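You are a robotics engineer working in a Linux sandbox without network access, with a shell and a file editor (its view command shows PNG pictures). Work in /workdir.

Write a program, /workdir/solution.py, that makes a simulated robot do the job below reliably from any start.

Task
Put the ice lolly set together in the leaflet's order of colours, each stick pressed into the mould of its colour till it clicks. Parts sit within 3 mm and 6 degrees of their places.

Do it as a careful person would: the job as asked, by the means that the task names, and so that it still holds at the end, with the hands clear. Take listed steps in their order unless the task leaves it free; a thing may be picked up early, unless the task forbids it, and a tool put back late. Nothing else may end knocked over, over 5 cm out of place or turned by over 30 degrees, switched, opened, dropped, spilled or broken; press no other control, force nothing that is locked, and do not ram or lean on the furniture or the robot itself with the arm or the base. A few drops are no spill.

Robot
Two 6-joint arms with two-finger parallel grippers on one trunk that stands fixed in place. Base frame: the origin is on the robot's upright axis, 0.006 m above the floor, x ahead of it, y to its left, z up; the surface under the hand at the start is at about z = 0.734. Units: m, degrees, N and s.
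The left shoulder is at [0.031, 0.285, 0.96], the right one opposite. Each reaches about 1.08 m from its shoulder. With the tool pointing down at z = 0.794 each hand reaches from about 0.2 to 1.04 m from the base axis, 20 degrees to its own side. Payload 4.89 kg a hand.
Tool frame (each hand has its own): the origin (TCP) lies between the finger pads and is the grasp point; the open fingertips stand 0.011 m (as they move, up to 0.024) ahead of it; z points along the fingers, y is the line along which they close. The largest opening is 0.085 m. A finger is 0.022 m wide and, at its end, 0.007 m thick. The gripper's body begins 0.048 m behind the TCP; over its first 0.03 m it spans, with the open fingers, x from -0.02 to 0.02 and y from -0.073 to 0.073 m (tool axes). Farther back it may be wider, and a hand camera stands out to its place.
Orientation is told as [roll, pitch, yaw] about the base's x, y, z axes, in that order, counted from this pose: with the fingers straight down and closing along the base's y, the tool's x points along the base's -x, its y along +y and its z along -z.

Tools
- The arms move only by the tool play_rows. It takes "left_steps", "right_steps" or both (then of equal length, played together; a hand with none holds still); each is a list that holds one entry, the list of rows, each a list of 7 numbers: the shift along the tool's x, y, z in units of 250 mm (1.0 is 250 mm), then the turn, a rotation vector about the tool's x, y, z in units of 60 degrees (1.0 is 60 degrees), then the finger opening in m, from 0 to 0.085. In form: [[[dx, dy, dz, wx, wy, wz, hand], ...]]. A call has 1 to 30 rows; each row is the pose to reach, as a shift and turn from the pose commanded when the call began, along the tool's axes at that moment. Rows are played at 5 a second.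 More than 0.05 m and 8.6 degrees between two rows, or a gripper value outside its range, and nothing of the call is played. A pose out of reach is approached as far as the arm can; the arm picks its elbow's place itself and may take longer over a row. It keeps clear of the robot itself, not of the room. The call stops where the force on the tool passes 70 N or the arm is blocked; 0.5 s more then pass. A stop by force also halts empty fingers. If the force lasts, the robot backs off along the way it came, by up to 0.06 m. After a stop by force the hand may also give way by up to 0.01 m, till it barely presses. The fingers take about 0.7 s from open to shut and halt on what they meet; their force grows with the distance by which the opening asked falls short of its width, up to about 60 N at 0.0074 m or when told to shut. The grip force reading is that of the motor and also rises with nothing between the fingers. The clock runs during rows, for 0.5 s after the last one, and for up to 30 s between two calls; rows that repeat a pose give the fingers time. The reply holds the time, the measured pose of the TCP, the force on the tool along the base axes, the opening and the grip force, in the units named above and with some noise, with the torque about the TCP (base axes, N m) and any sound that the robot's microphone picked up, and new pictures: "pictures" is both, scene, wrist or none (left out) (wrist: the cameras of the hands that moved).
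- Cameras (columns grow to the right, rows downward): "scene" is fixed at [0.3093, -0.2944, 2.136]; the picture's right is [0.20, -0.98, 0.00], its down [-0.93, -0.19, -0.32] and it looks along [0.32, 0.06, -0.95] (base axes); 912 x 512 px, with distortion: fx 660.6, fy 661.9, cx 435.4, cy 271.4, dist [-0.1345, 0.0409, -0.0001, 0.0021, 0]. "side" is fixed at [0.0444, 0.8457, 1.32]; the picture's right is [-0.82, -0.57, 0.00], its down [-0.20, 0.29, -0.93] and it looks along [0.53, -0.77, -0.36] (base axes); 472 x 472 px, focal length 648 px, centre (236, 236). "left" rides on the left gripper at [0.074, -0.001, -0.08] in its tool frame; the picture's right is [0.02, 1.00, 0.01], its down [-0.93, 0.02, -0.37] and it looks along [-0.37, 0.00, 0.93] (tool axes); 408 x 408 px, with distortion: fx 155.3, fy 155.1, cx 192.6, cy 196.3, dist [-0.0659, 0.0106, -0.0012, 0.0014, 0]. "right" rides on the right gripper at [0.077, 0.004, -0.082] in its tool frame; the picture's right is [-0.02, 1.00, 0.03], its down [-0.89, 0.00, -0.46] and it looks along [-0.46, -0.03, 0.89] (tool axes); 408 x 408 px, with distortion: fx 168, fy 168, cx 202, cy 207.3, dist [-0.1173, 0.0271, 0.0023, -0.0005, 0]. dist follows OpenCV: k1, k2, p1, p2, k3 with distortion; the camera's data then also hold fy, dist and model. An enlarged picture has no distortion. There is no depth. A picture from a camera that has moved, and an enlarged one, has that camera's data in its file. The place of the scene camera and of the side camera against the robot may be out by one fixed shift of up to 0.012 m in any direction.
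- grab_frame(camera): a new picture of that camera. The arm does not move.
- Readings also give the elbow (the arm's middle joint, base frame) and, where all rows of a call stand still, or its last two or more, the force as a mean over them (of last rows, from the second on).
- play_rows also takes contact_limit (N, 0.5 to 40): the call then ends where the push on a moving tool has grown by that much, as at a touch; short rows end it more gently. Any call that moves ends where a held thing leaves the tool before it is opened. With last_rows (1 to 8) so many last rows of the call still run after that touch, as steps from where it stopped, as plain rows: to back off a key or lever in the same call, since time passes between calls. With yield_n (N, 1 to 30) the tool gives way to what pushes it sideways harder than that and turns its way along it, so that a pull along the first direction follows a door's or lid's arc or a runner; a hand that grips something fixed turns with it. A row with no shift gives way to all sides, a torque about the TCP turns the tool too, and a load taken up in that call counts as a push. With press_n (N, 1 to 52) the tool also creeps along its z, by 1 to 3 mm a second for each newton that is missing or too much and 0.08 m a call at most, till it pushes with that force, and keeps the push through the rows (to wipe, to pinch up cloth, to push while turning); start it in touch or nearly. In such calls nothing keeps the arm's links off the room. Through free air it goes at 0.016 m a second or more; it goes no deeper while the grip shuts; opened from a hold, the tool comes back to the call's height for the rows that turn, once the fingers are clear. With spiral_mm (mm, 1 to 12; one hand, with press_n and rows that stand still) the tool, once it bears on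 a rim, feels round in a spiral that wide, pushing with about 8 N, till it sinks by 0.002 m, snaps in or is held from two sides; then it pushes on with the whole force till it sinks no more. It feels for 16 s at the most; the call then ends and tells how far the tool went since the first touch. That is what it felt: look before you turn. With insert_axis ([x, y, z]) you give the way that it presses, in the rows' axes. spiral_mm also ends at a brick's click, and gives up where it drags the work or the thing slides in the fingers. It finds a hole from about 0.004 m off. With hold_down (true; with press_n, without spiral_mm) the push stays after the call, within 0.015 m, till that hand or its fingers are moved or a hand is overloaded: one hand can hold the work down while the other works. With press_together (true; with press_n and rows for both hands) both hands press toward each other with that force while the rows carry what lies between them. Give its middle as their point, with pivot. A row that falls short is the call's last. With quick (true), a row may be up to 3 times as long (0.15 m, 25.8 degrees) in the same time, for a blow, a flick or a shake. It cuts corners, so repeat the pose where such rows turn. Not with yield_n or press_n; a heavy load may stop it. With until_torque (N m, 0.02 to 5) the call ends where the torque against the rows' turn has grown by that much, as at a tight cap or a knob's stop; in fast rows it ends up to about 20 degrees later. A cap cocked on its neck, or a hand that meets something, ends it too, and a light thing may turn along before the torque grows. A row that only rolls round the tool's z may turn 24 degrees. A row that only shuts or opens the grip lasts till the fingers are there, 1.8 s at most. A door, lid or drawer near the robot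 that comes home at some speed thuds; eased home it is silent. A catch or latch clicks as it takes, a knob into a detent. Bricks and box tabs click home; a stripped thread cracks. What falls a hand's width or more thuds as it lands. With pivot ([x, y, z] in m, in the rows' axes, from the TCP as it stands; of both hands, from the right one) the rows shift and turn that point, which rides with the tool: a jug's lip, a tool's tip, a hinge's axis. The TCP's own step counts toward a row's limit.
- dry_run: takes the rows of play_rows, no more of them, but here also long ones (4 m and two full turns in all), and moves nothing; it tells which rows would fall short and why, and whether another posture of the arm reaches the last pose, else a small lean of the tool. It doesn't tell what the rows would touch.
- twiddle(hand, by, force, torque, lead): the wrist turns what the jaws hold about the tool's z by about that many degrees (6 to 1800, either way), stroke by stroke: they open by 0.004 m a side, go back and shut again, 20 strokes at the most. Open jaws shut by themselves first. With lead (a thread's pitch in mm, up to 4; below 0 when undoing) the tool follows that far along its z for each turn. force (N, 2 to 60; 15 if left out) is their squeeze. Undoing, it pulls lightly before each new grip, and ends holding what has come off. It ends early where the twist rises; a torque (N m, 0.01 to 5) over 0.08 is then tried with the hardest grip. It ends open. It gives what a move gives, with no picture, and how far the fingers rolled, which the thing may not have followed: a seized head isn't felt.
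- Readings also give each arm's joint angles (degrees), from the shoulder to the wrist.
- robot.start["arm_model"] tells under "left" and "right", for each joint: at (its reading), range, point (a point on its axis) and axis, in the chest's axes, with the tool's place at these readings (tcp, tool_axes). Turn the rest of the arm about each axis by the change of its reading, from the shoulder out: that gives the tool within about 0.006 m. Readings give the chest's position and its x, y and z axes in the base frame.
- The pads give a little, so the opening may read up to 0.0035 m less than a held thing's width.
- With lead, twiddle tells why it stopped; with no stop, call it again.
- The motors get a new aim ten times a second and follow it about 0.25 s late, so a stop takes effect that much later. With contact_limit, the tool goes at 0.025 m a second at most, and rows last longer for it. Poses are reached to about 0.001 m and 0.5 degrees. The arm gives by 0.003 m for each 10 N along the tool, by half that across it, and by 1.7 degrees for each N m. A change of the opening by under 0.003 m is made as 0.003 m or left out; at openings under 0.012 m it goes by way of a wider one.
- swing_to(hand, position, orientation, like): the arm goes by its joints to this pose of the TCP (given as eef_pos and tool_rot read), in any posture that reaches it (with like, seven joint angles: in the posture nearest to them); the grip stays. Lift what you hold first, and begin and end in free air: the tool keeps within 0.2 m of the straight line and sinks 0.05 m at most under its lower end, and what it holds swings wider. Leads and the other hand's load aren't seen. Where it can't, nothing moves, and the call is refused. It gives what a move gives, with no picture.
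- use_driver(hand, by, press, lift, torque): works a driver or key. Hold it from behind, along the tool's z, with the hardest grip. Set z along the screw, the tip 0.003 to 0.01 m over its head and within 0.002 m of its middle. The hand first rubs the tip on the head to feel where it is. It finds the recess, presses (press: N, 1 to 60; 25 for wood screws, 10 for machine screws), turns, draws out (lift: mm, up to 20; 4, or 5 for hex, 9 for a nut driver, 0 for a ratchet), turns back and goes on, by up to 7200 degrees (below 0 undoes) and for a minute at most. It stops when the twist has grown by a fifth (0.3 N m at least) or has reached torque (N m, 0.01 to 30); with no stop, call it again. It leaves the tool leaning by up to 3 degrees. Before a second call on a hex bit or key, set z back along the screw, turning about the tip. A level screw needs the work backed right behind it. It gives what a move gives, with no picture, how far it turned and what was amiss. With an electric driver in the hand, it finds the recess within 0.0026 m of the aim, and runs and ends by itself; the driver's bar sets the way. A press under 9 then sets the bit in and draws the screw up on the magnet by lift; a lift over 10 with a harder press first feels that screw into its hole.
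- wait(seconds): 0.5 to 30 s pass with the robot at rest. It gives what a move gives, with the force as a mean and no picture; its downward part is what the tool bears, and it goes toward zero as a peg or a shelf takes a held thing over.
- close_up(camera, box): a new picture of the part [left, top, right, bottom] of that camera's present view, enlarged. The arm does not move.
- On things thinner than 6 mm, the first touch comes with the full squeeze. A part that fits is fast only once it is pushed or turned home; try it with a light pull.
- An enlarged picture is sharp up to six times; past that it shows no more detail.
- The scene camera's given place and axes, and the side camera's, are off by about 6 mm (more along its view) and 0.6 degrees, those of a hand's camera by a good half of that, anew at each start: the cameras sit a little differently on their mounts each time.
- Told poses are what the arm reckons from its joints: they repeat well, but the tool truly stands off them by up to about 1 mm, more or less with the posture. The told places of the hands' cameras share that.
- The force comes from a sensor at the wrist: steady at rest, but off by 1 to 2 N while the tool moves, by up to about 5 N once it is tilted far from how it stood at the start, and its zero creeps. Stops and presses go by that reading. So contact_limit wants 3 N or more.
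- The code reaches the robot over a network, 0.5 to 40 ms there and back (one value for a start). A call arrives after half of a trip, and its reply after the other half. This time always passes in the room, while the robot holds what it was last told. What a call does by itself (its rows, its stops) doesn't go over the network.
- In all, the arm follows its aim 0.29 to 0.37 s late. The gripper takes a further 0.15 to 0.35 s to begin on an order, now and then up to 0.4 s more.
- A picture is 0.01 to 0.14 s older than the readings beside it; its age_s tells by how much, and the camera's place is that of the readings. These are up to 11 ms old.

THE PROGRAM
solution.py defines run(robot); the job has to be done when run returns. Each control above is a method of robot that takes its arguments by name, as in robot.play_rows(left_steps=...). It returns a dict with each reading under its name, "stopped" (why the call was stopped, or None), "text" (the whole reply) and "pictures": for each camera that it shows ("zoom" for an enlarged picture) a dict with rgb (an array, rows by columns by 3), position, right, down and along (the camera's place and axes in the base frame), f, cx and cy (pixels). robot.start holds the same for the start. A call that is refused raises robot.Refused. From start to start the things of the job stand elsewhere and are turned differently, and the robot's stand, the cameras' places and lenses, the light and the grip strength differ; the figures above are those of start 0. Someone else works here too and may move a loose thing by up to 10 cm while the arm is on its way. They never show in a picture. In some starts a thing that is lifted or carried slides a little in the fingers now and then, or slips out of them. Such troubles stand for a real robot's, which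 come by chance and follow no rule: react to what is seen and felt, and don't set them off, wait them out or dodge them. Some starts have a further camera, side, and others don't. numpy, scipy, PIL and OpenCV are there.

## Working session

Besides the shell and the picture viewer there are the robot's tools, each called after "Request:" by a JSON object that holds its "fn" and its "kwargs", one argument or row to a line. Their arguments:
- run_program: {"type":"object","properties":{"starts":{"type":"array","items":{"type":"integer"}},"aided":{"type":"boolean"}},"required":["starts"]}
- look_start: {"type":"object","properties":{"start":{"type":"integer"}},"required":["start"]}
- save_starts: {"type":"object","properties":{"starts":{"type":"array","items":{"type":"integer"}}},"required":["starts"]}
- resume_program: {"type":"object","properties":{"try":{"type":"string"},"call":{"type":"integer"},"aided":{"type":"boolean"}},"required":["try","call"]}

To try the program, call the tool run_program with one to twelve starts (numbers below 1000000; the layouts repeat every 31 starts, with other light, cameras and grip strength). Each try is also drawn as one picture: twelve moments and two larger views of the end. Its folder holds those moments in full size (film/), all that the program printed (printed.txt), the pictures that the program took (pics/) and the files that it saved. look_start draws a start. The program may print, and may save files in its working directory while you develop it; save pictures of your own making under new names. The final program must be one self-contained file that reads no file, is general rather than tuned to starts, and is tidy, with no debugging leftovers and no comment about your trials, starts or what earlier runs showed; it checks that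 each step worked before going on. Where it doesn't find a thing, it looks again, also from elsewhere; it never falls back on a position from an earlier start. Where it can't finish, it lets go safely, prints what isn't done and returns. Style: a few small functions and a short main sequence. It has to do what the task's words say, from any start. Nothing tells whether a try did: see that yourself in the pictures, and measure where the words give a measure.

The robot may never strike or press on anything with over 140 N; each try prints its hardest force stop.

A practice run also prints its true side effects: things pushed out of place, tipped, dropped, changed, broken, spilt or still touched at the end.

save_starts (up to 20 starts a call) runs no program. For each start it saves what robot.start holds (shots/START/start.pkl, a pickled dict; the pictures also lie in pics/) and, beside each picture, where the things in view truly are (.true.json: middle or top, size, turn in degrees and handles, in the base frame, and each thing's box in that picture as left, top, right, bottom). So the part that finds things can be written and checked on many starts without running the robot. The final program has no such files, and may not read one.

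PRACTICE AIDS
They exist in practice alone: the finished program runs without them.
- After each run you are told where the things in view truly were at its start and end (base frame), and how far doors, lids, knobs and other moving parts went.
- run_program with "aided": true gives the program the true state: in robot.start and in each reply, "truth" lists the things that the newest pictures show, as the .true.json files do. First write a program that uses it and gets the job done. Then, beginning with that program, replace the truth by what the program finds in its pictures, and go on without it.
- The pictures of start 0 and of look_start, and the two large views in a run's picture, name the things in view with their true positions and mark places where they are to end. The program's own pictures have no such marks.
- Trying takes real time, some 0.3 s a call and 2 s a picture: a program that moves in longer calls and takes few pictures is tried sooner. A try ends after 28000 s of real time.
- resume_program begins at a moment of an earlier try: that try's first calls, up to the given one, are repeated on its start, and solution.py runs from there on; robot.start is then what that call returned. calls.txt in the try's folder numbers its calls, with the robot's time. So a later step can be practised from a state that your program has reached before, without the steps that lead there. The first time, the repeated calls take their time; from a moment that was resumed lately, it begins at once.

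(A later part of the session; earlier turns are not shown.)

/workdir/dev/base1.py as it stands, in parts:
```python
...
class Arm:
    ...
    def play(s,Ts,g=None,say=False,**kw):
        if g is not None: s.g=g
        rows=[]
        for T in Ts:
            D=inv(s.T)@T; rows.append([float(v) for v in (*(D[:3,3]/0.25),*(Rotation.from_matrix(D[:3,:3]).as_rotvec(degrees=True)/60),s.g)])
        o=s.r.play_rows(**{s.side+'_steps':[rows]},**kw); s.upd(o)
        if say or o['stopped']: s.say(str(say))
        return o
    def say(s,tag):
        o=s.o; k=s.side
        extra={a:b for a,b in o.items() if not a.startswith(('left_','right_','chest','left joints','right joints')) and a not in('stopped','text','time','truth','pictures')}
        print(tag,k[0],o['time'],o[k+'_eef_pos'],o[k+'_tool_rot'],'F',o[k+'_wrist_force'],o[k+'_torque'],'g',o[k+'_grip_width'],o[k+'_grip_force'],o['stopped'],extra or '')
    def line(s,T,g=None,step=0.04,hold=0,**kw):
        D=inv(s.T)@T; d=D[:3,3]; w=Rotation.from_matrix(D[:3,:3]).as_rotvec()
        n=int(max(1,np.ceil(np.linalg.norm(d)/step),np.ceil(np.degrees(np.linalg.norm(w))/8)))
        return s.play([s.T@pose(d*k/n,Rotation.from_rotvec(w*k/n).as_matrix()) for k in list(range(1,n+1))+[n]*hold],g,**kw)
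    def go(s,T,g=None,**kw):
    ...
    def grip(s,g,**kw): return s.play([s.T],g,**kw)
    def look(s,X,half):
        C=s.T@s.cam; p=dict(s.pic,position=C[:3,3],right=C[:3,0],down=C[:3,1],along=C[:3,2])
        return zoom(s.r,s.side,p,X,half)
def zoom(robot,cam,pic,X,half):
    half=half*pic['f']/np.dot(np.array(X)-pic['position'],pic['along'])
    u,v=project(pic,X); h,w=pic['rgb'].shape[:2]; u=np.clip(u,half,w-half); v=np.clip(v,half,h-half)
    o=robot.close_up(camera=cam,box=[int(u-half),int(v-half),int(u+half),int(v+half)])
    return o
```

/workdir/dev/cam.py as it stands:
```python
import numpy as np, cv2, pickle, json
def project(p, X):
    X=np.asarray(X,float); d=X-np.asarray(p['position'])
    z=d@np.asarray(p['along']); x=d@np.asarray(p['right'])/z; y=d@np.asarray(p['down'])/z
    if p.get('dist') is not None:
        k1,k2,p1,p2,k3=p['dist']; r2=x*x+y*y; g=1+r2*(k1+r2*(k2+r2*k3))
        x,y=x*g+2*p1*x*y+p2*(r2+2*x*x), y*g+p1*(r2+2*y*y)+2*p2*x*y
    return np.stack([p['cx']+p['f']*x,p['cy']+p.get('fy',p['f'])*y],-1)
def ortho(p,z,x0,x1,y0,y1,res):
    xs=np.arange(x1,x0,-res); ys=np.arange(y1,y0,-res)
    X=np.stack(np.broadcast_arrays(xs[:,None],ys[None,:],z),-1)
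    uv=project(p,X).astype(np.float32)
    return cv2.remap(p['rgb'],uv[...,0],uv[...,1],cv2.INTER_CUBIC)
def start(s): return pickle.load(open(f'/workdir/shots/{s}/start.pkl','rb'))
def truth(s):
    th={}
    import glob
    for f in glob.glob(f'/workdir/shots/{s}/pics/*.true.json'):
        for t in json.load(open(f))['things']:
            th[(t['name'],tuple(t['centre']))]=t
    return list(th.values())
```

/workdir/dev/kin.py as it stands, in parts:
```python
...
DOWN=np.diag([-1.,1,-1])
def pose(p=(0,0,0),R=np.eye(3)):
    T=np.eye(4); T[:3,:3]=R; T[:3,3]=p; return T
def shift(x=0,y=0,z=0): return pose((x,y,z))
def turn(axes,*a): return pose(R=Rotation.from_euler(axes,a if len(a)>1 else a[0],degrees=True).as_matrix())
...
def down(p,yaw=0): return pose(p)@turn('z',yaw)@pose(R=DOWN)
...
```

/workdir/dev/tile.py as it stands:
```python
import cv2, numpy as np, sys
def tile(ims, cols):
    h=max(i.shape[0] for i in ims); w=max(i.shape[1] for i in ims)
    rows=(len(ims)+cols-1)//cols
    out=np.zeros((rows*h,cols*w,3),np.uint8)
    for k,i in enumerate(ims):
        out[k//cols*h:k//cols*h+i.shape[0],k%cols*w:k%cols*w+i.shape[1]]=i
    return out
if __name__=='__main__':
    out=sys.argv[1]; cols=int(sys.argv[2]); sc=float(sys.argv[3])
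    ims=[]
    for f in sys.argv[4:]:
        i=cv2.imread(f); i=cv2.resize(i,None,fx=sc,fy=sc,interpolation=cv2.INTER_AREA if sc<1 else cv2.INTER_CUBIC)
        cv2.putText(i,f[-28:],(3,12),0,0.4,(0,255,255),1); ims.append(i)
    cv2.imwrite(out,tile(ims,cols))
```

```bash
cd /workdir; P=runs/007_start12/pics; Z=($(ls $P/*zoom.png)); echo ${#Z[@]}; python3 dev/tile.py v/a.jpg 2 1 ${Z[0]} ${Z[2]} ${Z[8]} ${Z[10]};  python3 dev/tile.py v/b.jpg 2 1 ${Z[1]} ${Z[3]} ${Z[4]} ${Z[7]}; echo ${Z[@]}
```

```text
12
runs/007_start12/pics/010_zoom.png runs/007_start12/pics/011_zoom.png runs/007_start12/pics/014_zoom.png runs/007_start12/pics/015_zoom.png runs/007_start12/pics/028_zoom.png runs/007_start12/pics/030_zoom.png runs/007_start12/pics/032_zoom.png runs/007_start12/pics/035_zoom.png runs/007_start12/pics/045_zoom.png runs/007_start12/pics/046_zoom.png runs/007_start12/pics/049_zoom.png runs/007_start12/pics/050_zoom.png
```

View /workdir/v/a.jpg

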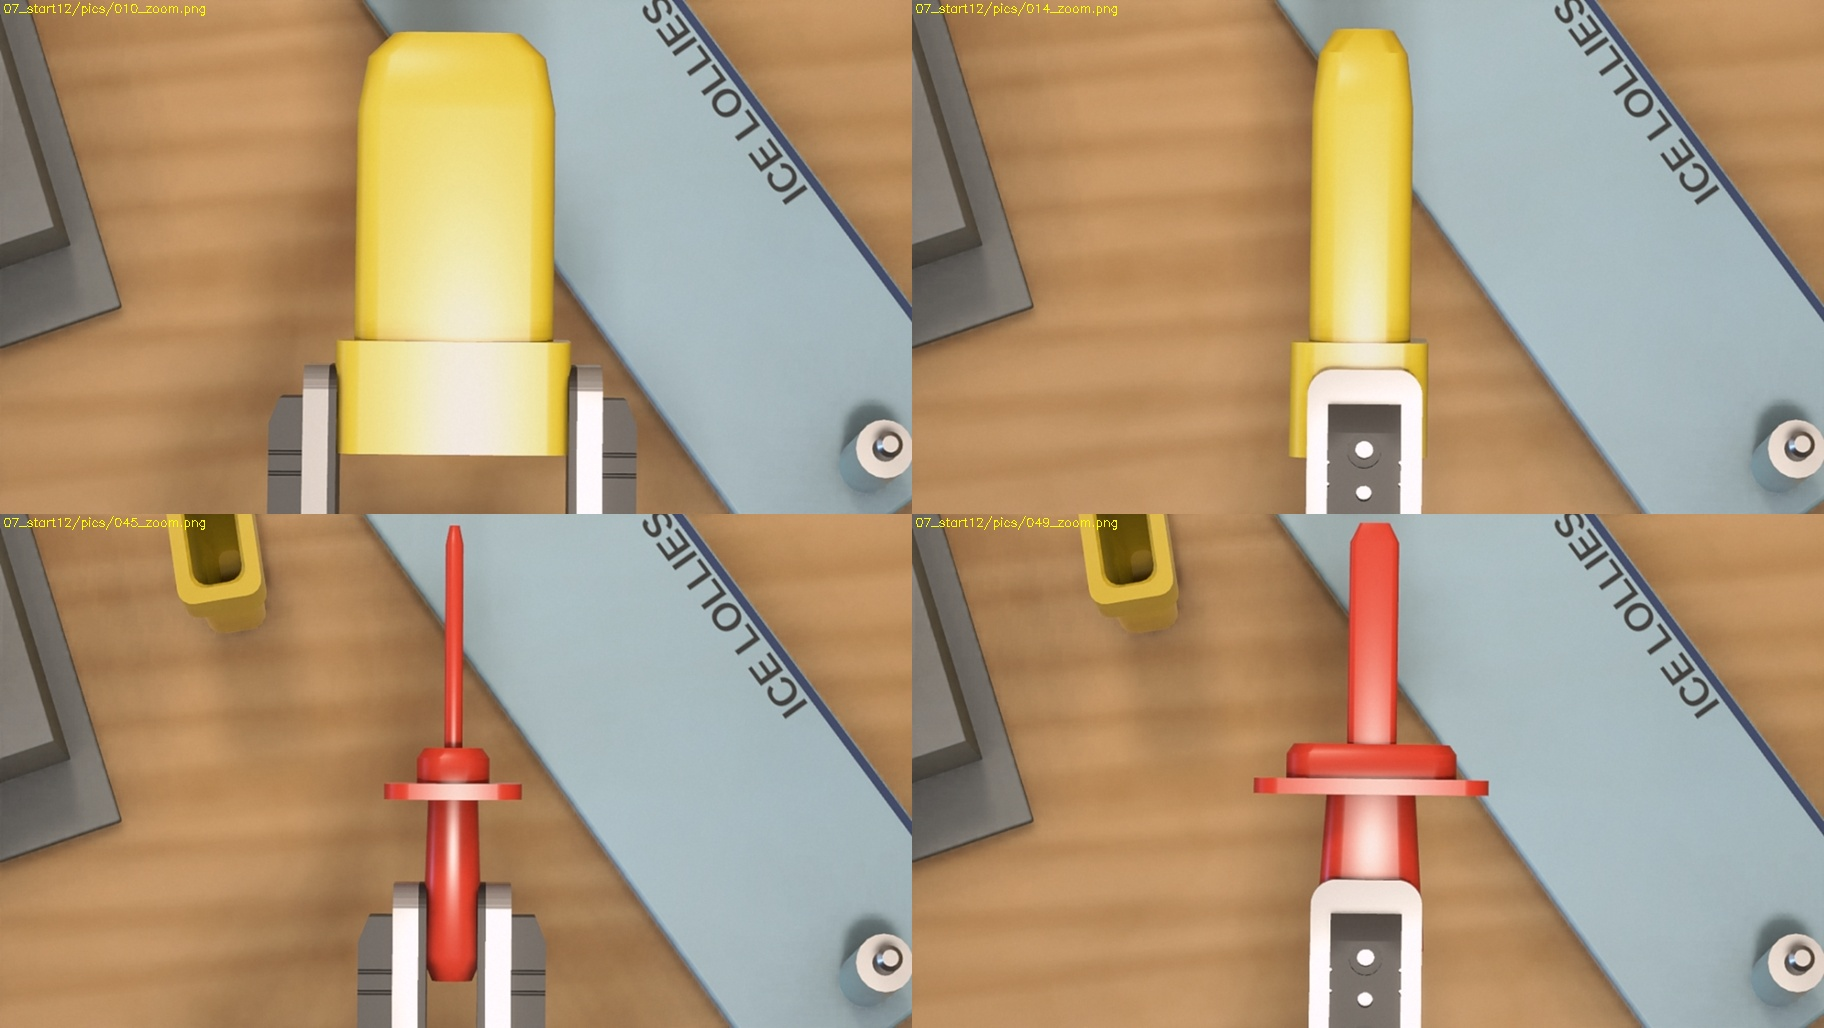

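View /workdir/v/b.jpg

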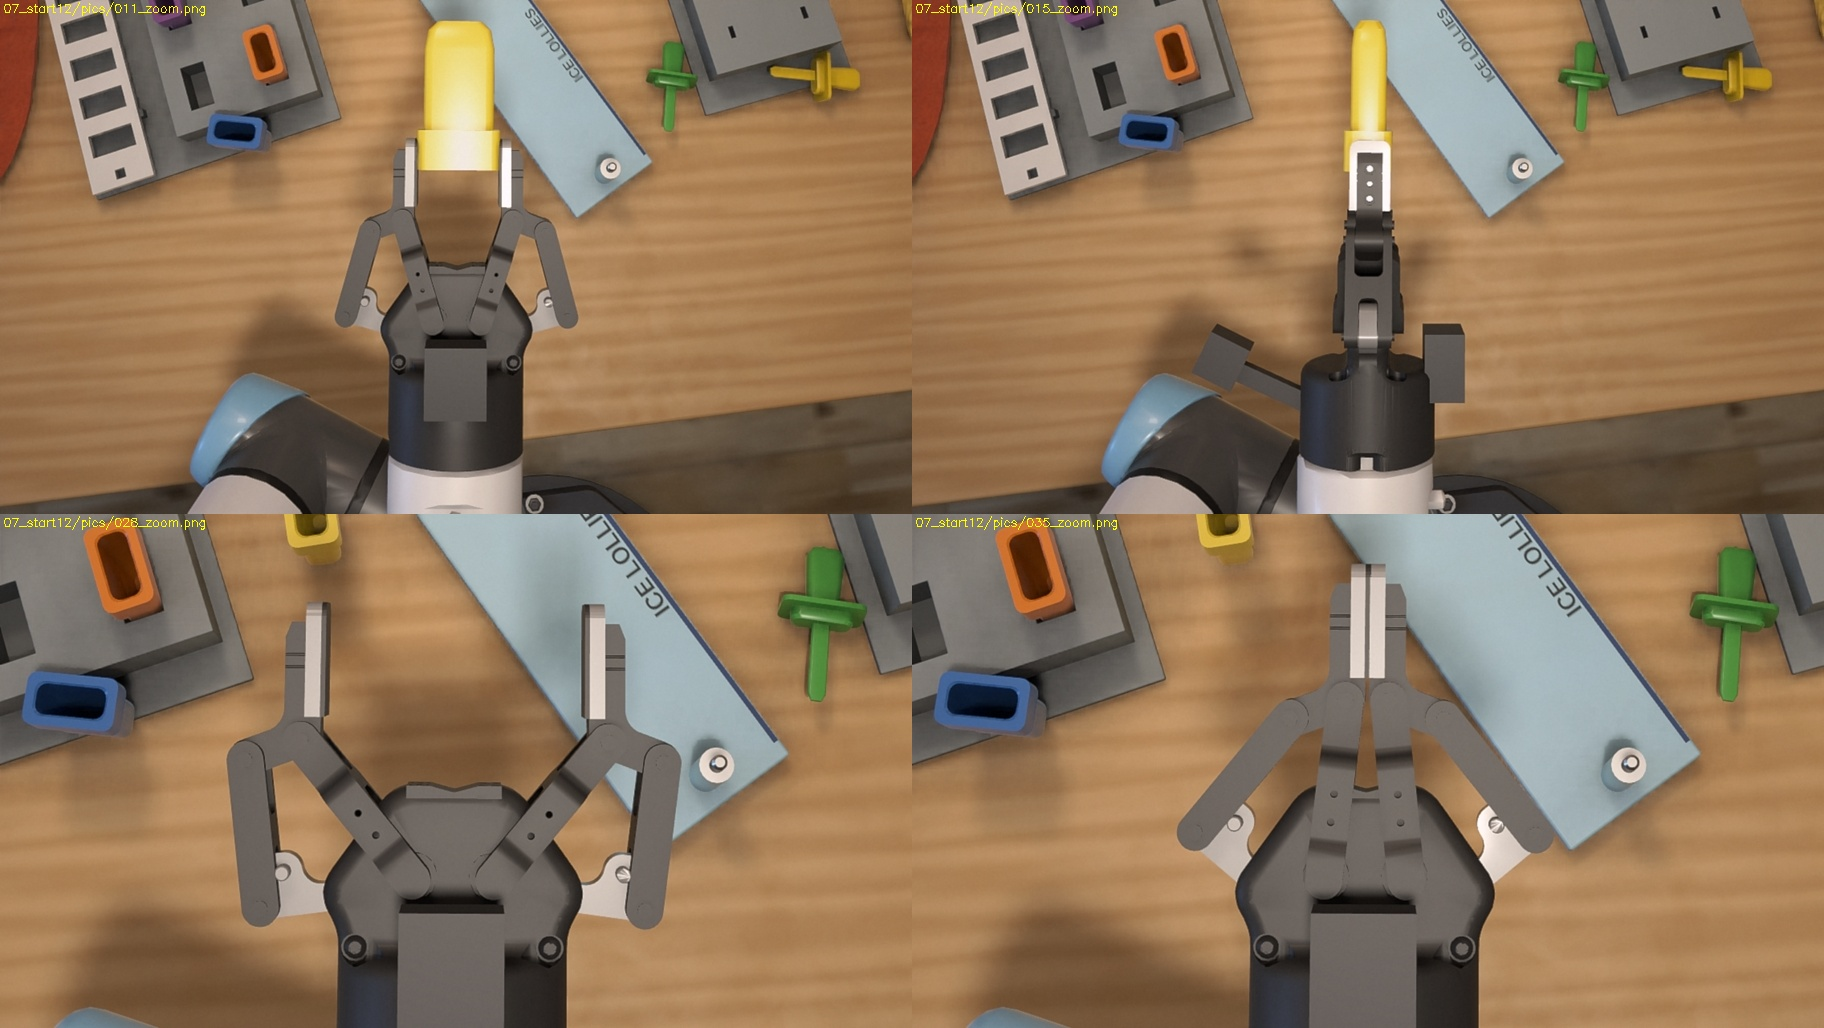

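```bash
cd /workdir; cat >> dev/cam.py <<'E'
def load(path):
    p=json.load(open(path.replace('.png','.json')))
    for k in ('position','right','down','along'): p[k]=np.array(p[k])
    p['rgb']=cv2.imread(path)[...,::-1].copy(); return p
def local(p,c,yaw,z,hx,hy,res):
    a=np.radians(yaw); ex=np.array([np.cos(a),np.sin(a),0]); ey=np.array([-np.sin(a),np.cos(a),0])
    xs=np.arange(-hx,hx,res); ys=np.arange(hy,-hy,-res)
    X=np.array([c[0],c[1],z])+xs[None,:,None]*ex+ys[:,None,None]*ey
    uv=project(p,X).astype(np.float32)
    return cv2.remap(p['rgb'],uv[...,0],uv[...,1],cv2.INTER_CUBIC)
E
python3 - <<'E'
import sys; sys.path.insert(0,'dev')
from cam import *; from tile import tile
P='runs/005_start12/pics/'
a=local(load(P+'007_zoom.png'),[.726,-.041],28,.745,.17,.07,.00025)
b=local(load(P+'009_zoom.png'),[.796,.37],11,.761,.17,.05,.00025)
c=local(load(P+'009_zoom.png'),[.814,.285],11,.779,.17,.14,.0005)
d=local(load(P+'003_scene.png'),[.806,-.263],8,.779,.17,.14,.0005)
print(a.shape,b.shape,c.shape)
cv2.imwrite('v/a.jpg',np.vstack([a[:,:1360],b[:,:1360],np.hstack([c[:,:680],d[:,:680]])])[...,::-1])
E
```

```text
(560, 1360, 3) (400, 1360, 3) (560, 680, 3)
```

View /workdir/v/a.jpg

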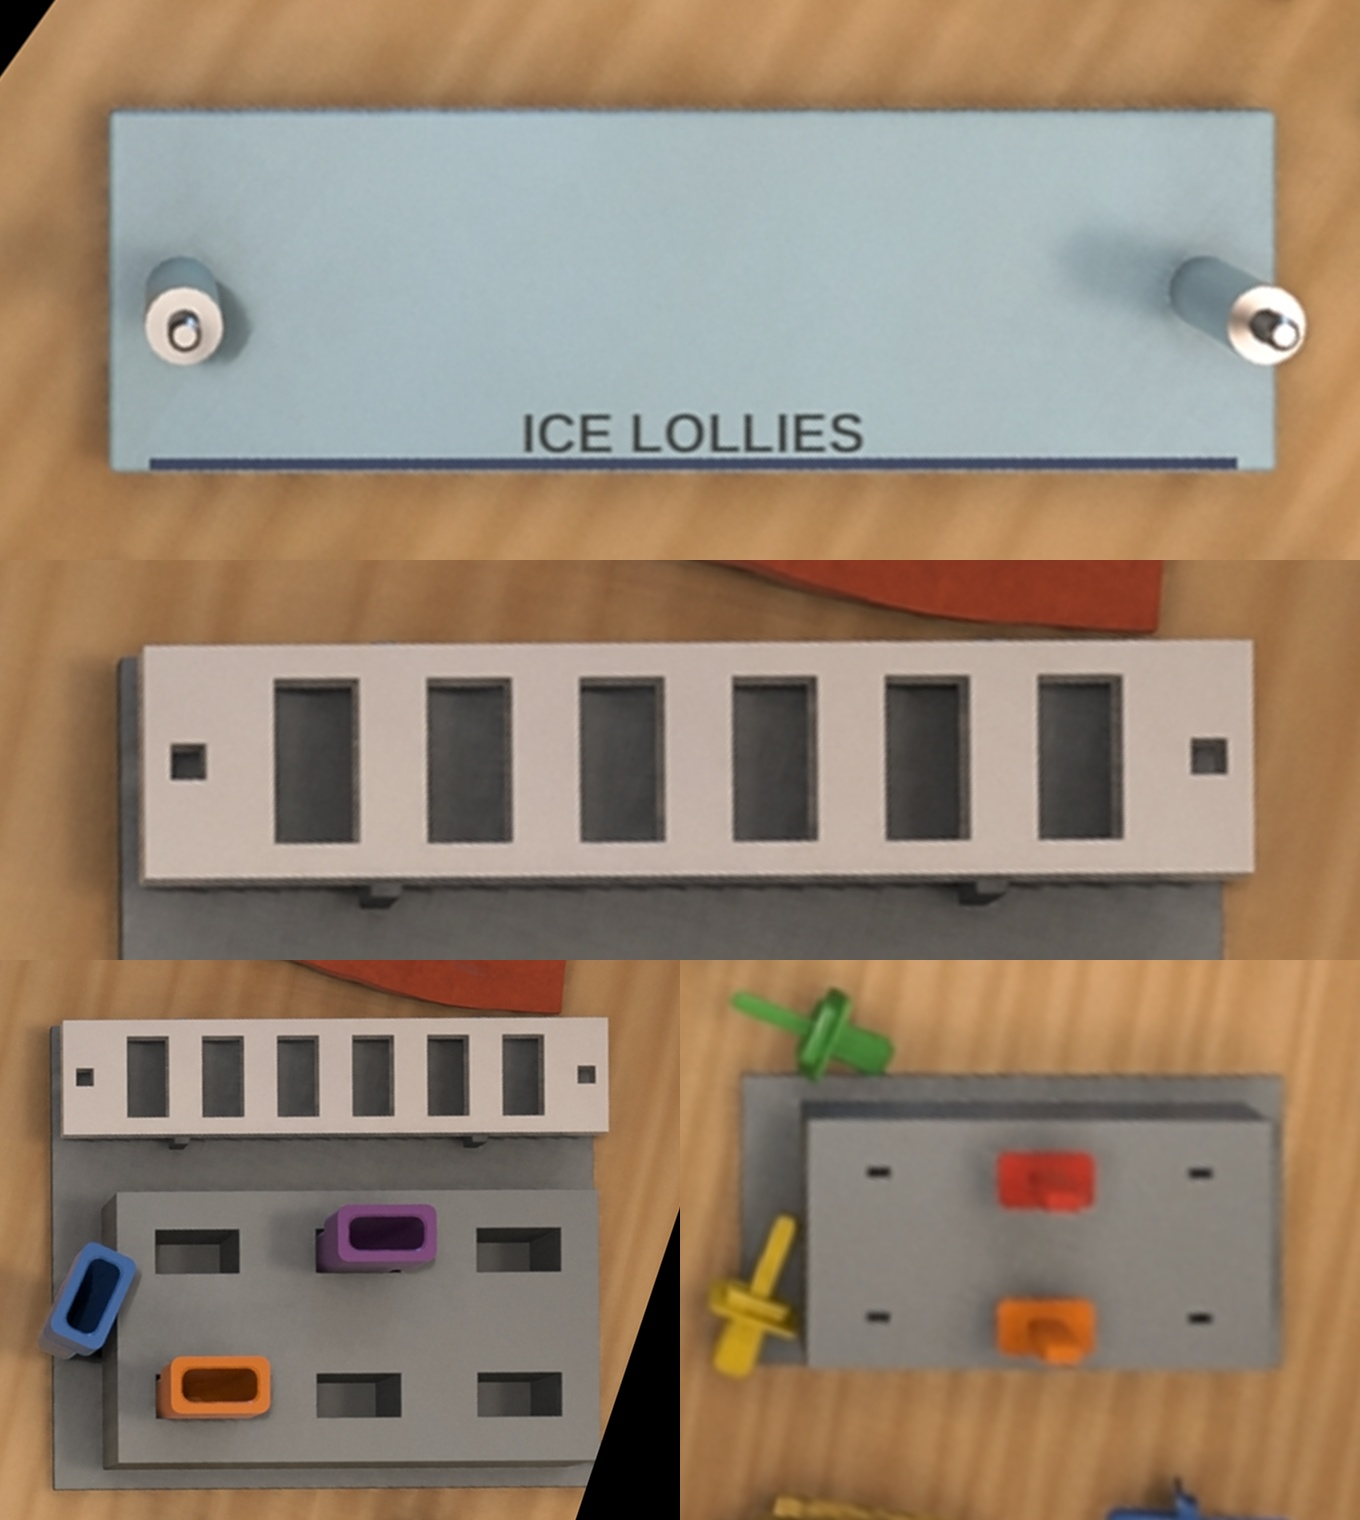

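```bash
cd /workdir
cat dev/kin.py dev/base1.py > solution.py; cat >> solution.py <<'E'
def near(o,X,r=0.15):
    print('   truth',[(t['name'][6:],t['centre'],t.get('yaw'),t.get('tilt')) for t in o['truth'] if np.linalg.norm(np.array(t['centre'][:2])-X[:2])<r])
def run(robot):
    L=Arm(robot,'left'); R=Arm(robot,'right'); sc=robot.start['pictures']['scene']; sd=robot.start['pictures']['side']
    R.go(down([0.45,-0.5,1.05]))
    S=pose([.726,-.041,.733])@turn('z',27.9); c=S[:3,3]
    at=lambda x,z,yaw=0,y=0: S@down([x,y,z],yaw)
    L.go(down([0.796,0.37,0.9],11.3),0.08)
    L.line(down([0.796,0.37,0.766],11.3),hold=1,say='at'); L.grip(0.0,say='grip')
    L.line(down([0.796,0.37,0.9],11.3),say='up')
    L.go(at(0,0.17)); L.line(at(0,0.11),hold=2,say='above')
    L.line(at(0,0.07),contact_limit=6,step=0.004,say='rack down')
    near(zoom(robot,'side',sd,c+[0,0,.06],0.17),c,.05)
    L.play([L.T]*8,press_n=15,say='press')
    L.grip(0.08,say='open'); L.line(at(0,0.2))
    near(zoom(robot,'side',sd,c+[0,0,.06],0.17),c,.05)
    L.go(down([0.755,0.194,0.93],11),0.06)
    L.line(down([0.755,0.194,0.828],11),say='at'); L.grip(0.0,say='grip')
    L.line(down([0.755,0.194,0.95],11),say='up')
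    L.go(at(-0.019+0.002,0.2,y=0.002)); L.line(at(-0.019+0.002,0.18,y=0.002),hold=2,say='above')
    for z in (0.165,0.15,0.13,0.10):
        L.line(at(-0.019+0.002,z,y=0.002),contact_limit=6,step=0.004,say='mould down')
    L.play([L.T]*8,press_n=10,say='press')
    L.grip(0.06,say='open'); L.line(at(0,0.2))
    L.go(down([0.5,0.4,1.05]))
    near(zoom(robot,'side',sd,c+[0,0,.06],0.17),c,.05)
    R.go(down([0.815,-0.298,0.92],8),0.03)
    R.line(down([0.815,-0.298,0.821],8),say='at'); R.grip(0.0,say='grip')
    R.line(down([0.815,-0.298,0.96],8),say='up')
    R.go(at(-0.019,0.21,-90)); R.line(at(-0.019,0.145,-90),hold=2,say='above')
    R.line(at(-0.019,0.12,-90),contact_limit=4,step=0.003,say='stick down')
    near(zoom(robot,'side',sd,c+[0,0,.1],0.06),c,.05)
    for k in range(12):
        R.play([R.T@shift(z=0.0015)]*3,say='push')
        if R.o['right_wrist_force'][2]>45: break
    near(zoom(robot,'side',sd,c+[0,0,.1],0.06),c,.05)
    R.play([R.T@shift(z=-0.012)]*3,say='ease')
    R.grip(0.03,say='open'); R.line(at(-0.019,0.22,-90))
    near(zoom(robot,'side',sd,c+[0,0,.1],0.06),c,.05)
    # lying blue stick by its blade, then hand-over
    P=pose([0.92,-0.403,0.748])@turn('z',-166)@turn('y',104)@shift(z=-0.0455)
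    G=shift(z=0.028)@turn('y',90)@turn('z',180)@shift(z=-0.016)
    print(P@G)
    R.go(P@G@shift(z=-0.1),0.03); R.line(P@G,say='at'); R.grip(0,say='grip'); R.line(P@G@shift(z=-0.12),say='up')
    H=pose([0.55,0,1.0])@turn('z',90)@turn('y',45)
    R.go(H@G,say='show')
    G2=shift(z=0.088)@pose(R=DOWN)@turn('z',-90)
    L.go(H@G2@shift(z=-0.1),0.03,say='pre'); near(L.look(H[:3,3],0.08),H[:3,3],.1)
    L.line(H@G2,say='meet'); L.grip(0,say='grip'); R.say('r')
    near(zoom(robot,'side',sd,H[:3,3],0.2),H[:3,3],.1)
    R.grip(0.03,say='open'); R.line(R.T@shift(z=-0.08),say='back')
    near(L.look(H[:3,3]+[0,.03,.03],0.06),H[:3,3],.1)
    near(R.look(H[:3,3]+[0,.03,.03],0.06),H[:3,3],.1)
E
```

```text
(no output)
```

Request:
{"fn": "run_program", "kwargs": {
  "starts": [12],
  "aided": true
}}

```text
start 12: the program crashed; ended at 86 s after 58 calls; force stops 0; side effects: lolly blue stick is still touched; picture: runs/008_start12/film.png
truly, at the start (base frame, m): lolly stand middle [0.726, -0.041, 0.777], turned 28.0 degrees; lolly rack middle [0.796, 0.37, 0.757], turned 11.0 degrees; lolly mould middle [0.819, 0.281, 0.781], turned -79.0 degrees; lolly mould middle [0.777, 0.101, 0.775], turned -88.0 degrees; lolly mould middle [0.688, 0.225, 0.781], turned 167.0 degrees; lolly mould middle [0.891, 0.115, 0.745], turned -97.0 degrees; lolly mould middle [1.09, 0.272, 0.775], turned 71.0 degrees; lolly mould middle [0.755, 0.194, 0.781], turned -79.0 degrees; lolly stick middle [0.916, -0.065, 0.748], turned 180.0 degrees; lolly stick middle [0.679, -0.313, 0.754], turned -101.0 degrees; lolly stick middle [0.92, -0.403, 0.748], turned -166.0 degrees; lolly stick middle [0.687, -0.177, 0.748], turned -16.0 degrees; lolly stick middle [0.806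, -0.226, 0.784], turned -82.0 degrees; lolly stick middle [0.815, -0.298, 0.784], turned -82.0 degrees; mould board middle [0.814, 0.285, 0.756], turned -79.0 degrees; stick board middle [0.806, -0.263, 0.756], turned -82.0 degrees
truly, at the end (base frame, m): lolly stand middle [0.727, -0.041, 0.777], turned 28.0 degrees; lolly rack middle [0.728, -0.041, 0.809], turned 28.0 degrees; lolly mould middle [0.819, 0.281, 0.781], turned -79.0 degrees; lolly mould middle [0.777, 0.101, 0.775], turned -88.0 degrees; lolly mould middle [0.688, 0.225, 0.781], turned 167.0 degrees; lolly mould middle [0.891, 0.115, 0.745], turned -97.0 degrees; lolly mould middle [1.09, 0.272, 0.775], turned 71.0 degrees; lolly mould middle [0.632, 0.093, 0.745], turned -57.0 degrees; lolly stick middle [0.916, -0.065, 0.748], turned 180.0 degrees; lolly stick middle [0.679, -0.313, 0.754], turned -101.0 degrees; lolly stick middle [0.549, 0.033, 1.031], turned -90.0 degrees; lolly stick middle [0.687, -0.177, 0.748], turned -16.0 degrees; lolly stick middle [0.806, -0.226, 0.784], turned -82.0 degrees; lolly stick middle [0.709, -0.049, 0.806], turned -152.0 degrees; red flannel middle [0.81, 0.528, 0.749], its own corners [[0.804, 0.527, 0.736], [0.905, 0.612, 0.738], [0.91, 0.431, 0.736], [0.662, 0.476, 0.736]], 50% lying open
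6 [0.7094, -0.0494, 0.843] [-0.1, -0.2, -62.2] F [-2.9, -0.6, 13.2] [-0.18, 0.06, -0.01] g 0.0112 51.9 None 
push r 71.8 [0.7095, -0.0493, 0.843] [-0.1, -0.2, -62.2] F [-3.8, -1.0, 17.0] [-0.18, 0.05, -0.01] g 0.0112 51.8 None 
   truth [('stand', [0.727, -0.041, 0.777], 28.0, 0), ('rack', [0.728, -0.041, 0.809], 28.0, 0), ('stick', [0.71, -0.049, 0.806], -152.0, 0)]
ease r 73.0 [0.7085, -0.0492, 0.8468] [0.0, 0.0, -62.2] F [-0.6, 0.4, -0.8] [-0.07, -0.09, -0.02] g 0.0112 51.6 None 
open r 74.4 [0.7085, -0.0492, 0.8468] [0.0, 0.0, -62.2] F [-0.4, 0.5, -0.5] [-0.09, -0.06, -0.02] g 0.0295 0.1 None 
   truth [('stand', [0.727, -0.041, 0.777], 28.0, 0), ('rack', [0.728, -0.041, 0.809], 28.0, 0), ('stick', [0.709, -0.049, 0.806], -152.0, 0)]
[[-9.41473796e-01 -2.41921896e-01  2.34735781e-01  9.32720019e-01]
 [-2.34735781e-01  9.70295726e-01  5.85262036e-02 -3.99828543e-01]
 [-2.41921896e-01 -2.96268875e-17 -9.70295726e-01  7.67758365e-01]
 [ 0.00000000e+00  0.00000000e+00  0.00000000e+00  1.00000000e+00]]
at r 79.4 [0.9329, -0.3994, 0.7676] [-0.2, -14.0, 13.8] F [-1.4, 0.3, 0.2] [-0.05, -0.17, -0.04] g 0.0295 0.2 None 
grip r 80.8 [0.9329, -0.3995, 0.7671] [-0.2, -13.9, 13.8] F [-1.4, 0.4, -0.3] [-0.05, -0.18, -0.04] g 0.01 51.7 None 
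up r 82.2 [0.905, -0.408, 0.8846] [0.3, -14.1, 14.0] F [-0.8, 0.6, -0.7] [-0.09, -0.12, -0.04] g 0.01 51.6 None 
show r 86.0 [0.5489, 0.0094, 1.0288] [0.1, 44.8, -89.8] F [-0.5, -0.2, -0.8] [0.07, -0.08, -0.06] g 0.0095 51.8 None 
Traceback (most recent call last):
  File "solution.py", line 133, in run
    L.go(H@G2@shift(z=-0.1),0.03,say='pre'); near(L.look(H[:3,3],0.08),H[:3,3],.1)
    ~~~~^^^^^^^^^^^^^^^^^^^^^^^^^^^^^^^^^^^
  File "solution.py", line 67, in go
    q=ik(s.side,T); assert ok(s.side,T),(q,T)
                           ~~^^^^^^^^^^
AssertionError: (array([-2.12105428e+00,  1.51983867e-01,  1.01212584e+02,  9.92449653e+01,
        4.50392421e+01,  1.77001745e+02]), array([[ 1.00000000e+00, -3.79053851e-16, -1.57009246e-16,
         5.50000000e-01],
       [-3.79053851e-16, -7.07106781e-01, -7.07106781e-01,
         1.32936075e-01],
       [ 1.57009246e-16,  7.07106781e-01, -7.07106781e-01,
         1.13293607e+00],
       [ 0.00000000e+00,  0.00000000e+00,  0.00000000e+00,
         1.00000000e+00]]))
```

```bash
cd /workdir; sed -e 's/the force on the tool changed by as much[^{]*{[^}]*}/TOUCH/' runs/008_start12/printed.txt | cut -c1-330 | head -28
```

```text
at l 6.2 [0.7959, 0.3705, 0.7659] [0.3, 0.0, 11.2] F [0.3, 0.2, 0.0] [-0.01, 0.04, 0.0] g 0.0805 0.0 None 
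grip l 8.2 [0.7959, 0.3704, 0.7661] [0.3, 0.0, 11.2] F [0.2, 0.4, 0.0] [-0.03, 0.06, 0.0] g 0.0575 51.2 None 
up l 9.6 [0.7961, 0.3701, 0.899] [-0.2, 0.0, 11.7] F [-0.1, 0.2, -1.3] [-0.02, -0.01, 0.0] g 0.0575 51.2 None 
above l 13.6 [0.7265, -0.0405, 0.8441] [-0.1, 0.0, 27.7] F [-0.1, 0.4, -0.4] [-0.05, -0.02, 0.01] g 0.0575 50.9 None 
rack down l 16.1 [0.7265, -0.0412, 0.8178] [0.3, -0.1, 27.8] F [-0.1, 0.0, 0.3] [0.02, -0.06, 0.02] g 0.0575 51.0 stopped in row 10 (left hand): TOUCH
   truth [('stand', [0.726, -0.041, 0.777], 28.0, 0), ('rack', [0.727, -0.04, 0.809], 28.0, 0)]
press l 18.3 [0.7266, -0.0414, 0.8178] [0.3, -0.1, 27.8] F [-1.1, 1.5, 15.2] [0.01, 0.16, 0.05] g 0.0575 51.1 None 
open l 20.1 [0.7267, -0.0415, 0.8179] [0.3, -0.2, 27.8] F [-0.3, 0.0, 0.6] [0.01, -0.04, 0.01] g 0.08 0.1 None 
   truth [('stand', [0.727, -0.041, 0.777], 28.0, 0), ('rack', [0.727, -0.041, 0.809], 28.0, 0)]
at l 24.3 [0.7555, 0.1942, 0.8281] [0.2, 0.0, 11.0] F [-0.2, 0.4, 0.3] [-0.07, -0.01, 0.02] g 0.06 0.1 None 
grip l 26.3 [0.7552, 0.1939, 0.8284] [0.1, -0.1, 11.0] F [-0.3, 0.0, 0.8] [-0.04, -0.03, 0.02] g 0.0267 52.0 None 
up l 27.7 [0.7552, 0.1938, 0.9498] [0.2, 0.0, 11.1] F [0.2, 0.7, -0.7] [-0.09, 0.03, -0.01] g 0.0267 51.8 None 
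above l 30.7 [0.7099, -0.047, 0.913] [0.0, -0.2, 28.1] F [0.1, 0.0, 0.0] [0.01, 0.02, 0.0] g 0.0267 51.8 None 
mould down l 32.4 [0.71, -0.0471, 0.9024] [0.0, -0.2, 28.1] F [0.4, -0.4, 1.2] [0.06, 0.08, 0.01] g 0.0267 51.6 stopped in row 4 (left hand): TOUCH
mould down l 33.4 [0.7099, -0.0472, 0.9024] [0.0, -0.2, 28.0] F [0.5, -0.2, 1.8] [0.03, 0.09, 0.02] g 0.0267 51.7 stopped in row 3 (left hand): TOUCH
mould down l 34.5 [0.7098, -0.0472, 0.9024] [0.0, -0.2, 27.9] F [0.7, -0.2, 0.6] [0.05, 0.12, 0.0] g 0.0267 51.5 stopped in row 3 (left hand): TOUCH
mould down l 35.5 [0.7098, -0.0471, 0.9024] [0.0, -0.2, 27.9] F [0.4, -0.2, 0.9] [0.04, 0.12, 0.0] g 0.0267 51.5 stopped in row 3 (left hand): TOUCH
press l 37.7 [0.7099, -0.0472, 0.9024] [0.0, -0.1, 27.9] F [-0.3, 0.7, 9.8] [0.1, 0.26, -0.01] g 0.0267 52.0 None 
open l 39.5 [0.7098, -0.0471, 0.9024] [0.0, -0.2, 27.9] F [0.2, -0.3, 0.2] [0.05, 0.03, 0.0] g 0.0605 0.0 None 
   truth [('stand', [0.727, -0.041, 0.777], 28.0, 0), ('rack', [0.728, -0.041, 0.809], 28.0, 0), ('mould', [0.71, -0.047, 0.855], -62.0, 0)]
at r 48.4 [0.8153, -0.2985, 0.8211] [-0.2, -0.2, 8.1] F [-0.7, 0.1, 0.6] [-0.02, -0.1, -0.01] g 0.03 0.0 None 
grip r 49.8 [0.8153, -0.2985, 0.821] [-0.2, -0.2, 8.1] F [-0.8, 0.5, 0.4] [-0.07, -0.1, 0.0] g 0.0112 52.4 None 
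up r 51.2 [0.8149, -0.2982, 0.9598] [0.4, -0.2, 7.6] F [-0.5, 0.0, -1.0] [-0.01, -0.07, -0.01] g 0.0112 52.0 None 
above r 55.0 [0.7092, -0.0504, 0.8777] [0.0, 0.0, -62.2] F [-1.1, 0.0, 0.0] [0.01, -0.16, 0.0] g 0.0112 51.9 None {'heard': 'thud'}
stick down r 57.4 [0.7091, -0.0496, 0.8527] [0.0, 0.0, -62.2] F [-0.4, 0.6, 0.0] [-0.1, -0.06, 0.01] g 0.0112 51.6 None 
   truth [('stand', [0.727, -0.041, 0.777], 28.0, 0), ('rack', [0.728, -0.041, 0.809], 28.0, 0), ('stick', [0.709, -0.049, 0.816], -152.0, 0)]
push r 58.6 [0.7092, -0.0494, 0.8518] [0.0, 0.0, -62.2] F [-0.2, 0.3, 0.6] [-0.04, -0.03, 0.01] g 0.0112 51.6 None 
push r 59.8 [0.7092, -0.0492, 0.8497] [0.0, 0.0, -62.2] F [-0.4, 0.1, 0.7] [-0.02, -0.05, 0.01] g 0.0112 52.1 None 
```

View /workdir/runs/008_start12/film.png

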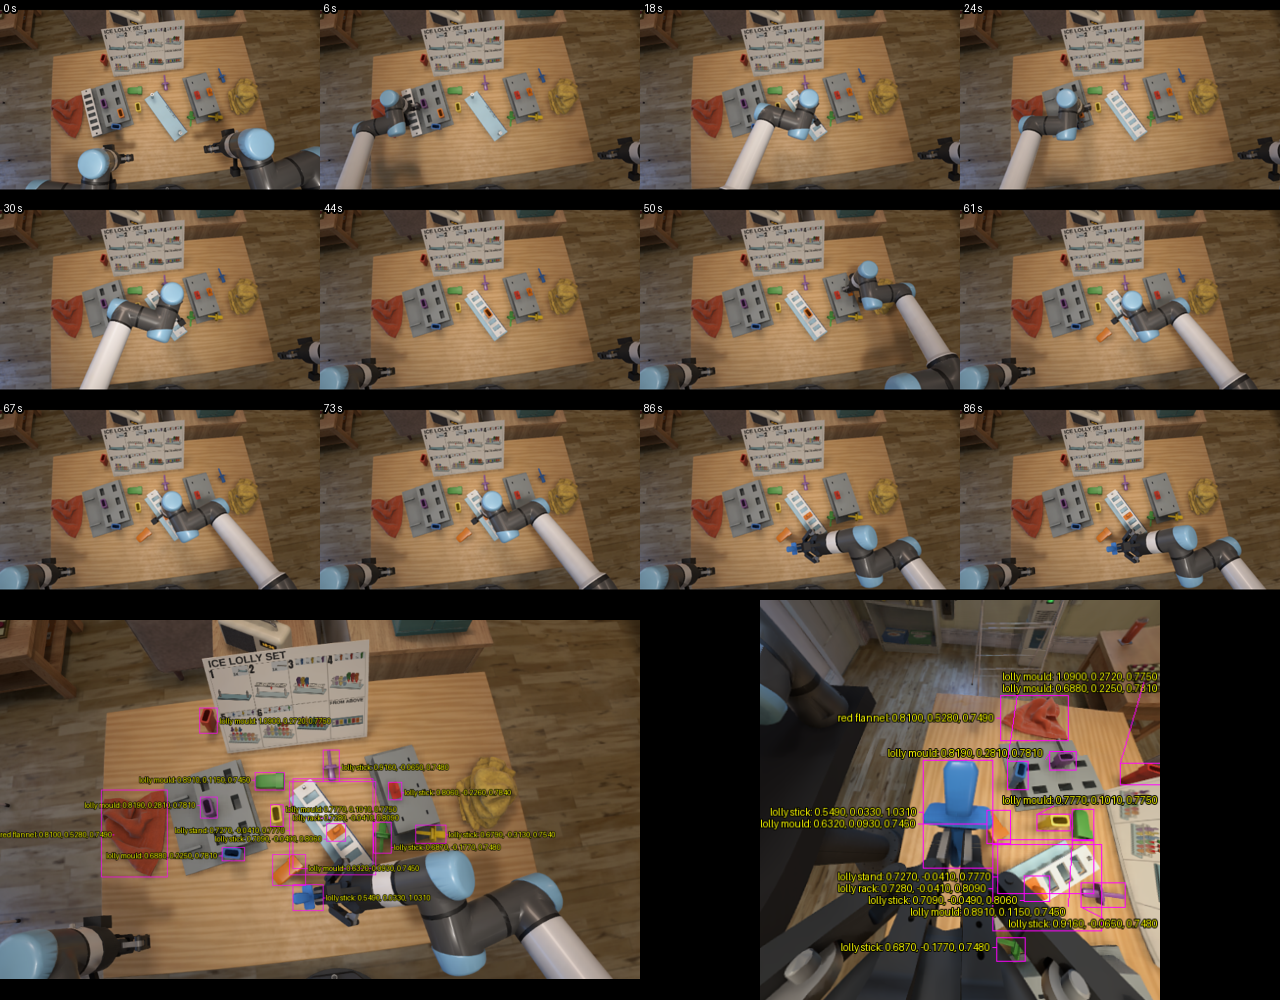

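```bash
cd /workdir; python3 - <<'E'
for f in ['dev/base1.py','solution.py']:
    s=open(f).read()
    s=s.replace("'left joints','right joints'))","'left joints','right joints','stopped'))").replace("o['stopped'],extra or ''","(o['stopped'] or '')[11:75],extra or ''")
    s=s.replace("0.194,0.93],11),0.06","0.194,0.93],101),0.06").replace("0.828],11)","0.828],101)").replace("0.194,0.95],11)","0.194,0.95],101)")
    s=s.replace("pose(R=DOWN)@turn('z',-90)","pose(R=DOWN)@turn('z',90)")
    open(f,'w').write(s)
E
```

```text
(no output)
```

Request:
{"fn": "run_program", "kwargs": {
  "starts": [12],
  "aided": true
}}

```text
start 12: the program ran to its end; ended at 98 s after 67 calls; force stops 0; side effects: lolly blue stick is still touched; picture: runs/009_start12/film.png
truly, at the start (base frame, m): lolly stand middle [0.726, -0.041, 0.777], turned 28.0 degrees; lolly rack middle [0.796, 0.37, 0.757], turned 11.0 degrees; lolly mould middle [0.819, 0.281, 0.781], turned -79.0 degrees; lolly mould middle [0.777, 0.101, 0.775], turned -88.0 degrees; lolly mould middle [0.688, 0.225, 0.781], turned 167.0 degrees; lolly mould middle [0.891, 0.115, 0.745], turned -97.0 degrees; lolly mould middle [1.09, 0.272, 0.775], turned 71.0 degrees; lolly mould middle [0.755, 0.194, 0.781], turned -79.0 degrees; lolly stick middle [0.916, -0.065, 0.748], turned 180.0 degrees; lolly stick middle [0.679, -0.313, 0.754], turned -101.0 degrees; lolly stick middle [0.92, -0.403, 0.748], turned -166.0 degrees; lolly stick middle [0.687, -0.177, 0.748], turned -16.0 degrees; lolly stick middle [0.806, -0.226, 0.784], turned -82.0 degrees; lolly stick middle [0.815, -0.298, 0.784], turned -82.0 degrees; mould board middle [0.814, 0.285, 0.756], turned -79.0 degrees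; stick board middle [0.806, -0.263, 0.756], turned -82.0 degrees
truly, at the end (base frame, m): lolly stand middle [0.727, -0.041, 0.777], turned 28.0 degrees; lolly rack middle [0.727, -0.04, 0.809], turned 28.0 degrees; lolly mould middle [0.819, 0.281, 0.781], turned -79.0 degrees; lolly mould middle [0.777, 0.101, 0.775], turned -88.0 degrees; lolly mould middle [0.688, 0.225, 0.781], turned 167.0 degrees; lolly mould middle [0.891, 0.115, 0.745], turned -97.0 degrees; lolly mould middle [1.09, 0.272, 0.775], turned 71.0 degrees; lolly mould middle [0.756, 0.194, 0.781], turned -79.0 degrees; lolly stick middle [0.916, -0.065, 0.748], turned 180.0 degrees; lolly stick middle [0.679, -0.313, 0.754], turned -101.0 degrees; lolly stick middle [0.552, 0.033, 1.034], turned -90.0 degrees; lolly stick middle [0.687, -0.177, 0.748], turned -16.0 degrees; lolly stick middle [0.806, -0.226, 0.784], turned -82.0 degrees; lolly stick middle [0.709, -0.05, 0.806], turned -152.0 degrees
 [-2.0, -0.8, 8.0] [-0.07, 0.02, -0.01] g 0.0112 52.1  
push r 74.2 [0.7096, -0.0498, 0.8439] [-0.1, -0.1, -61.8] F [-2.6, -1.0, 12.6] [-0.13, 0.07, -0.02] g 0.0112 51.6  
push r 75.4 [0.7098, -0.0497, 0.8439] [-0.2, -0.1, -61.8] F [-2.7, -0.8, 14.3] [-0.19, 0.16, -0.02] g 0.0112 51.8  
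push r 76.6 [0.7099, -0.0495, 0.844] [-0.2, -0.2, -61.8] F [-3.7, -1.5, 18.2] [-0.19, 0.16, -0.03] g 0.0112 51.7  
   truth [('stand', [0.727, -0.041, 0.777], 28.0, 0), ('rack', [0.727, -0.04, 0.809], 28.0, 0), ('stick', [0.71, -0.05, 0.806], -152.0, 0)]
ease r 77.8 [0.7091, -0.0497, 0.8471] [0.0, 0.1, -61.8] F [-0.6, 0.1, -0.7] [0.0, -0.08, -0.01] g 0.0112 51.8  
open r 79.2 [0.7091, -0.0497, 0.8471] [0.0, 0.1, -61.8] F [-0.5, -0.1, -0.5] [0.02, -0.08, -0.01] g 0.0295 0.0  
   truth [('stand', [0.727, -0.041, 0.777], 28.0, 0), ('rack', [0.727, -0.04, 0.809], 28.0, 0), ('stick', [0.709, -0.05, 0.806], -152.0, 0)]
[[-9.41473796e-01 -2.41921896e-01  2.34735781e-01  9.32720019e-01]
 [-2.34735781e-01  9.70295726e-01  5.85262036e-02 -3.99828543e-01]
 [-2.41921896e-01 -2.96268875e-17 -9.70295726e-01  7.67758365e-01]
 [ 0.00000000e+00  0.00000000e+00  0.00000000e+00  1.00000000e+00]]
at r 84.2 [0.933, -0.3999, 0.7676] [0.2, -14.1, 14.1] F [-1.2, 0.8, -0.1] [-0.12, -0.17, -0.03] g 0.0295 0.0  
grip r 85.6 [0.9328, -0.4, 0.7671] [0.2, -14.0, 14.1] F [-1.0, 1.3, -0.2] [-0.18, -0.15, -0.05] g 0.01 51.7  
up r 87.0 [0.9036, -0.4067, 0.8842] [-0.4, -14.1, 14.2] F [-1.0, 0.6, -0.8] [-0.08, -0.15, -0.04] g 0.01 51.4  
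show r 90.8 [0.5521, 0.0101, 1.0337] [-0.6, 45.2, -90.6] F [0.4, 0.0, 0.0] [-0.02, 0.01, 0.03] g 0.01 51.8  
pre l 92.8 [0.5512, 0.1324, 1.1334] [-44.6, 0.0, 0.2] F [-0.7, -0.6, 0.3] [0.05, -0.01, 0.03] g 0.03 0.1  
   truth [('stick', [0.553, 0.034, 1.033], -90.0, 48)]
meet l 94.1 [0.5493, 0.0618, 1.0622] [-45.3, 0.2, 0.0] F [-1.4, -0.9, 0.8] [0.16, -0.09, 0.11] g 0.03 0.0  
grip l 95.5 [0.5494, 0.0619, 1.0619] [-45.7, 0.2, 0.0] F [-0.7, -0.4, 0.3] [-0.07, -0.02, 0.04] g 0.0112 52.0  
r r 90.8 [0.5521, 0.0101, 1.0337] [-0.6, 45.2, -90.6] F [0.4, 0.0, 0.0] [-0.02, 0.01, 0.03] g 0.01 51.8  
   truth [('stick', [0.553, 0.033, 1.034], -90.0, 47)]
open r 96.7 [0.5526, 0.0096, 1.0337] [-0.5, 45.3, -90.5] F [-0.2, 0.3, 0.0] [-0.02, -0.04, -0.04] g 0.0305 0.0  
back r 97.9 [0.5526, -0.0464, 1.0897] [-0.5, 45.3, -90.5] F [-0.8, 0.8, -0.5] [-0.04, -0.1, -0.11] g 0.0305 0.0  
   truth [('stick', [0.553, 0.033, 1.034], -90.0, 46)]
   truth [('stick', [0.553, 0.033, 1.034], -90.0, 46)]
```

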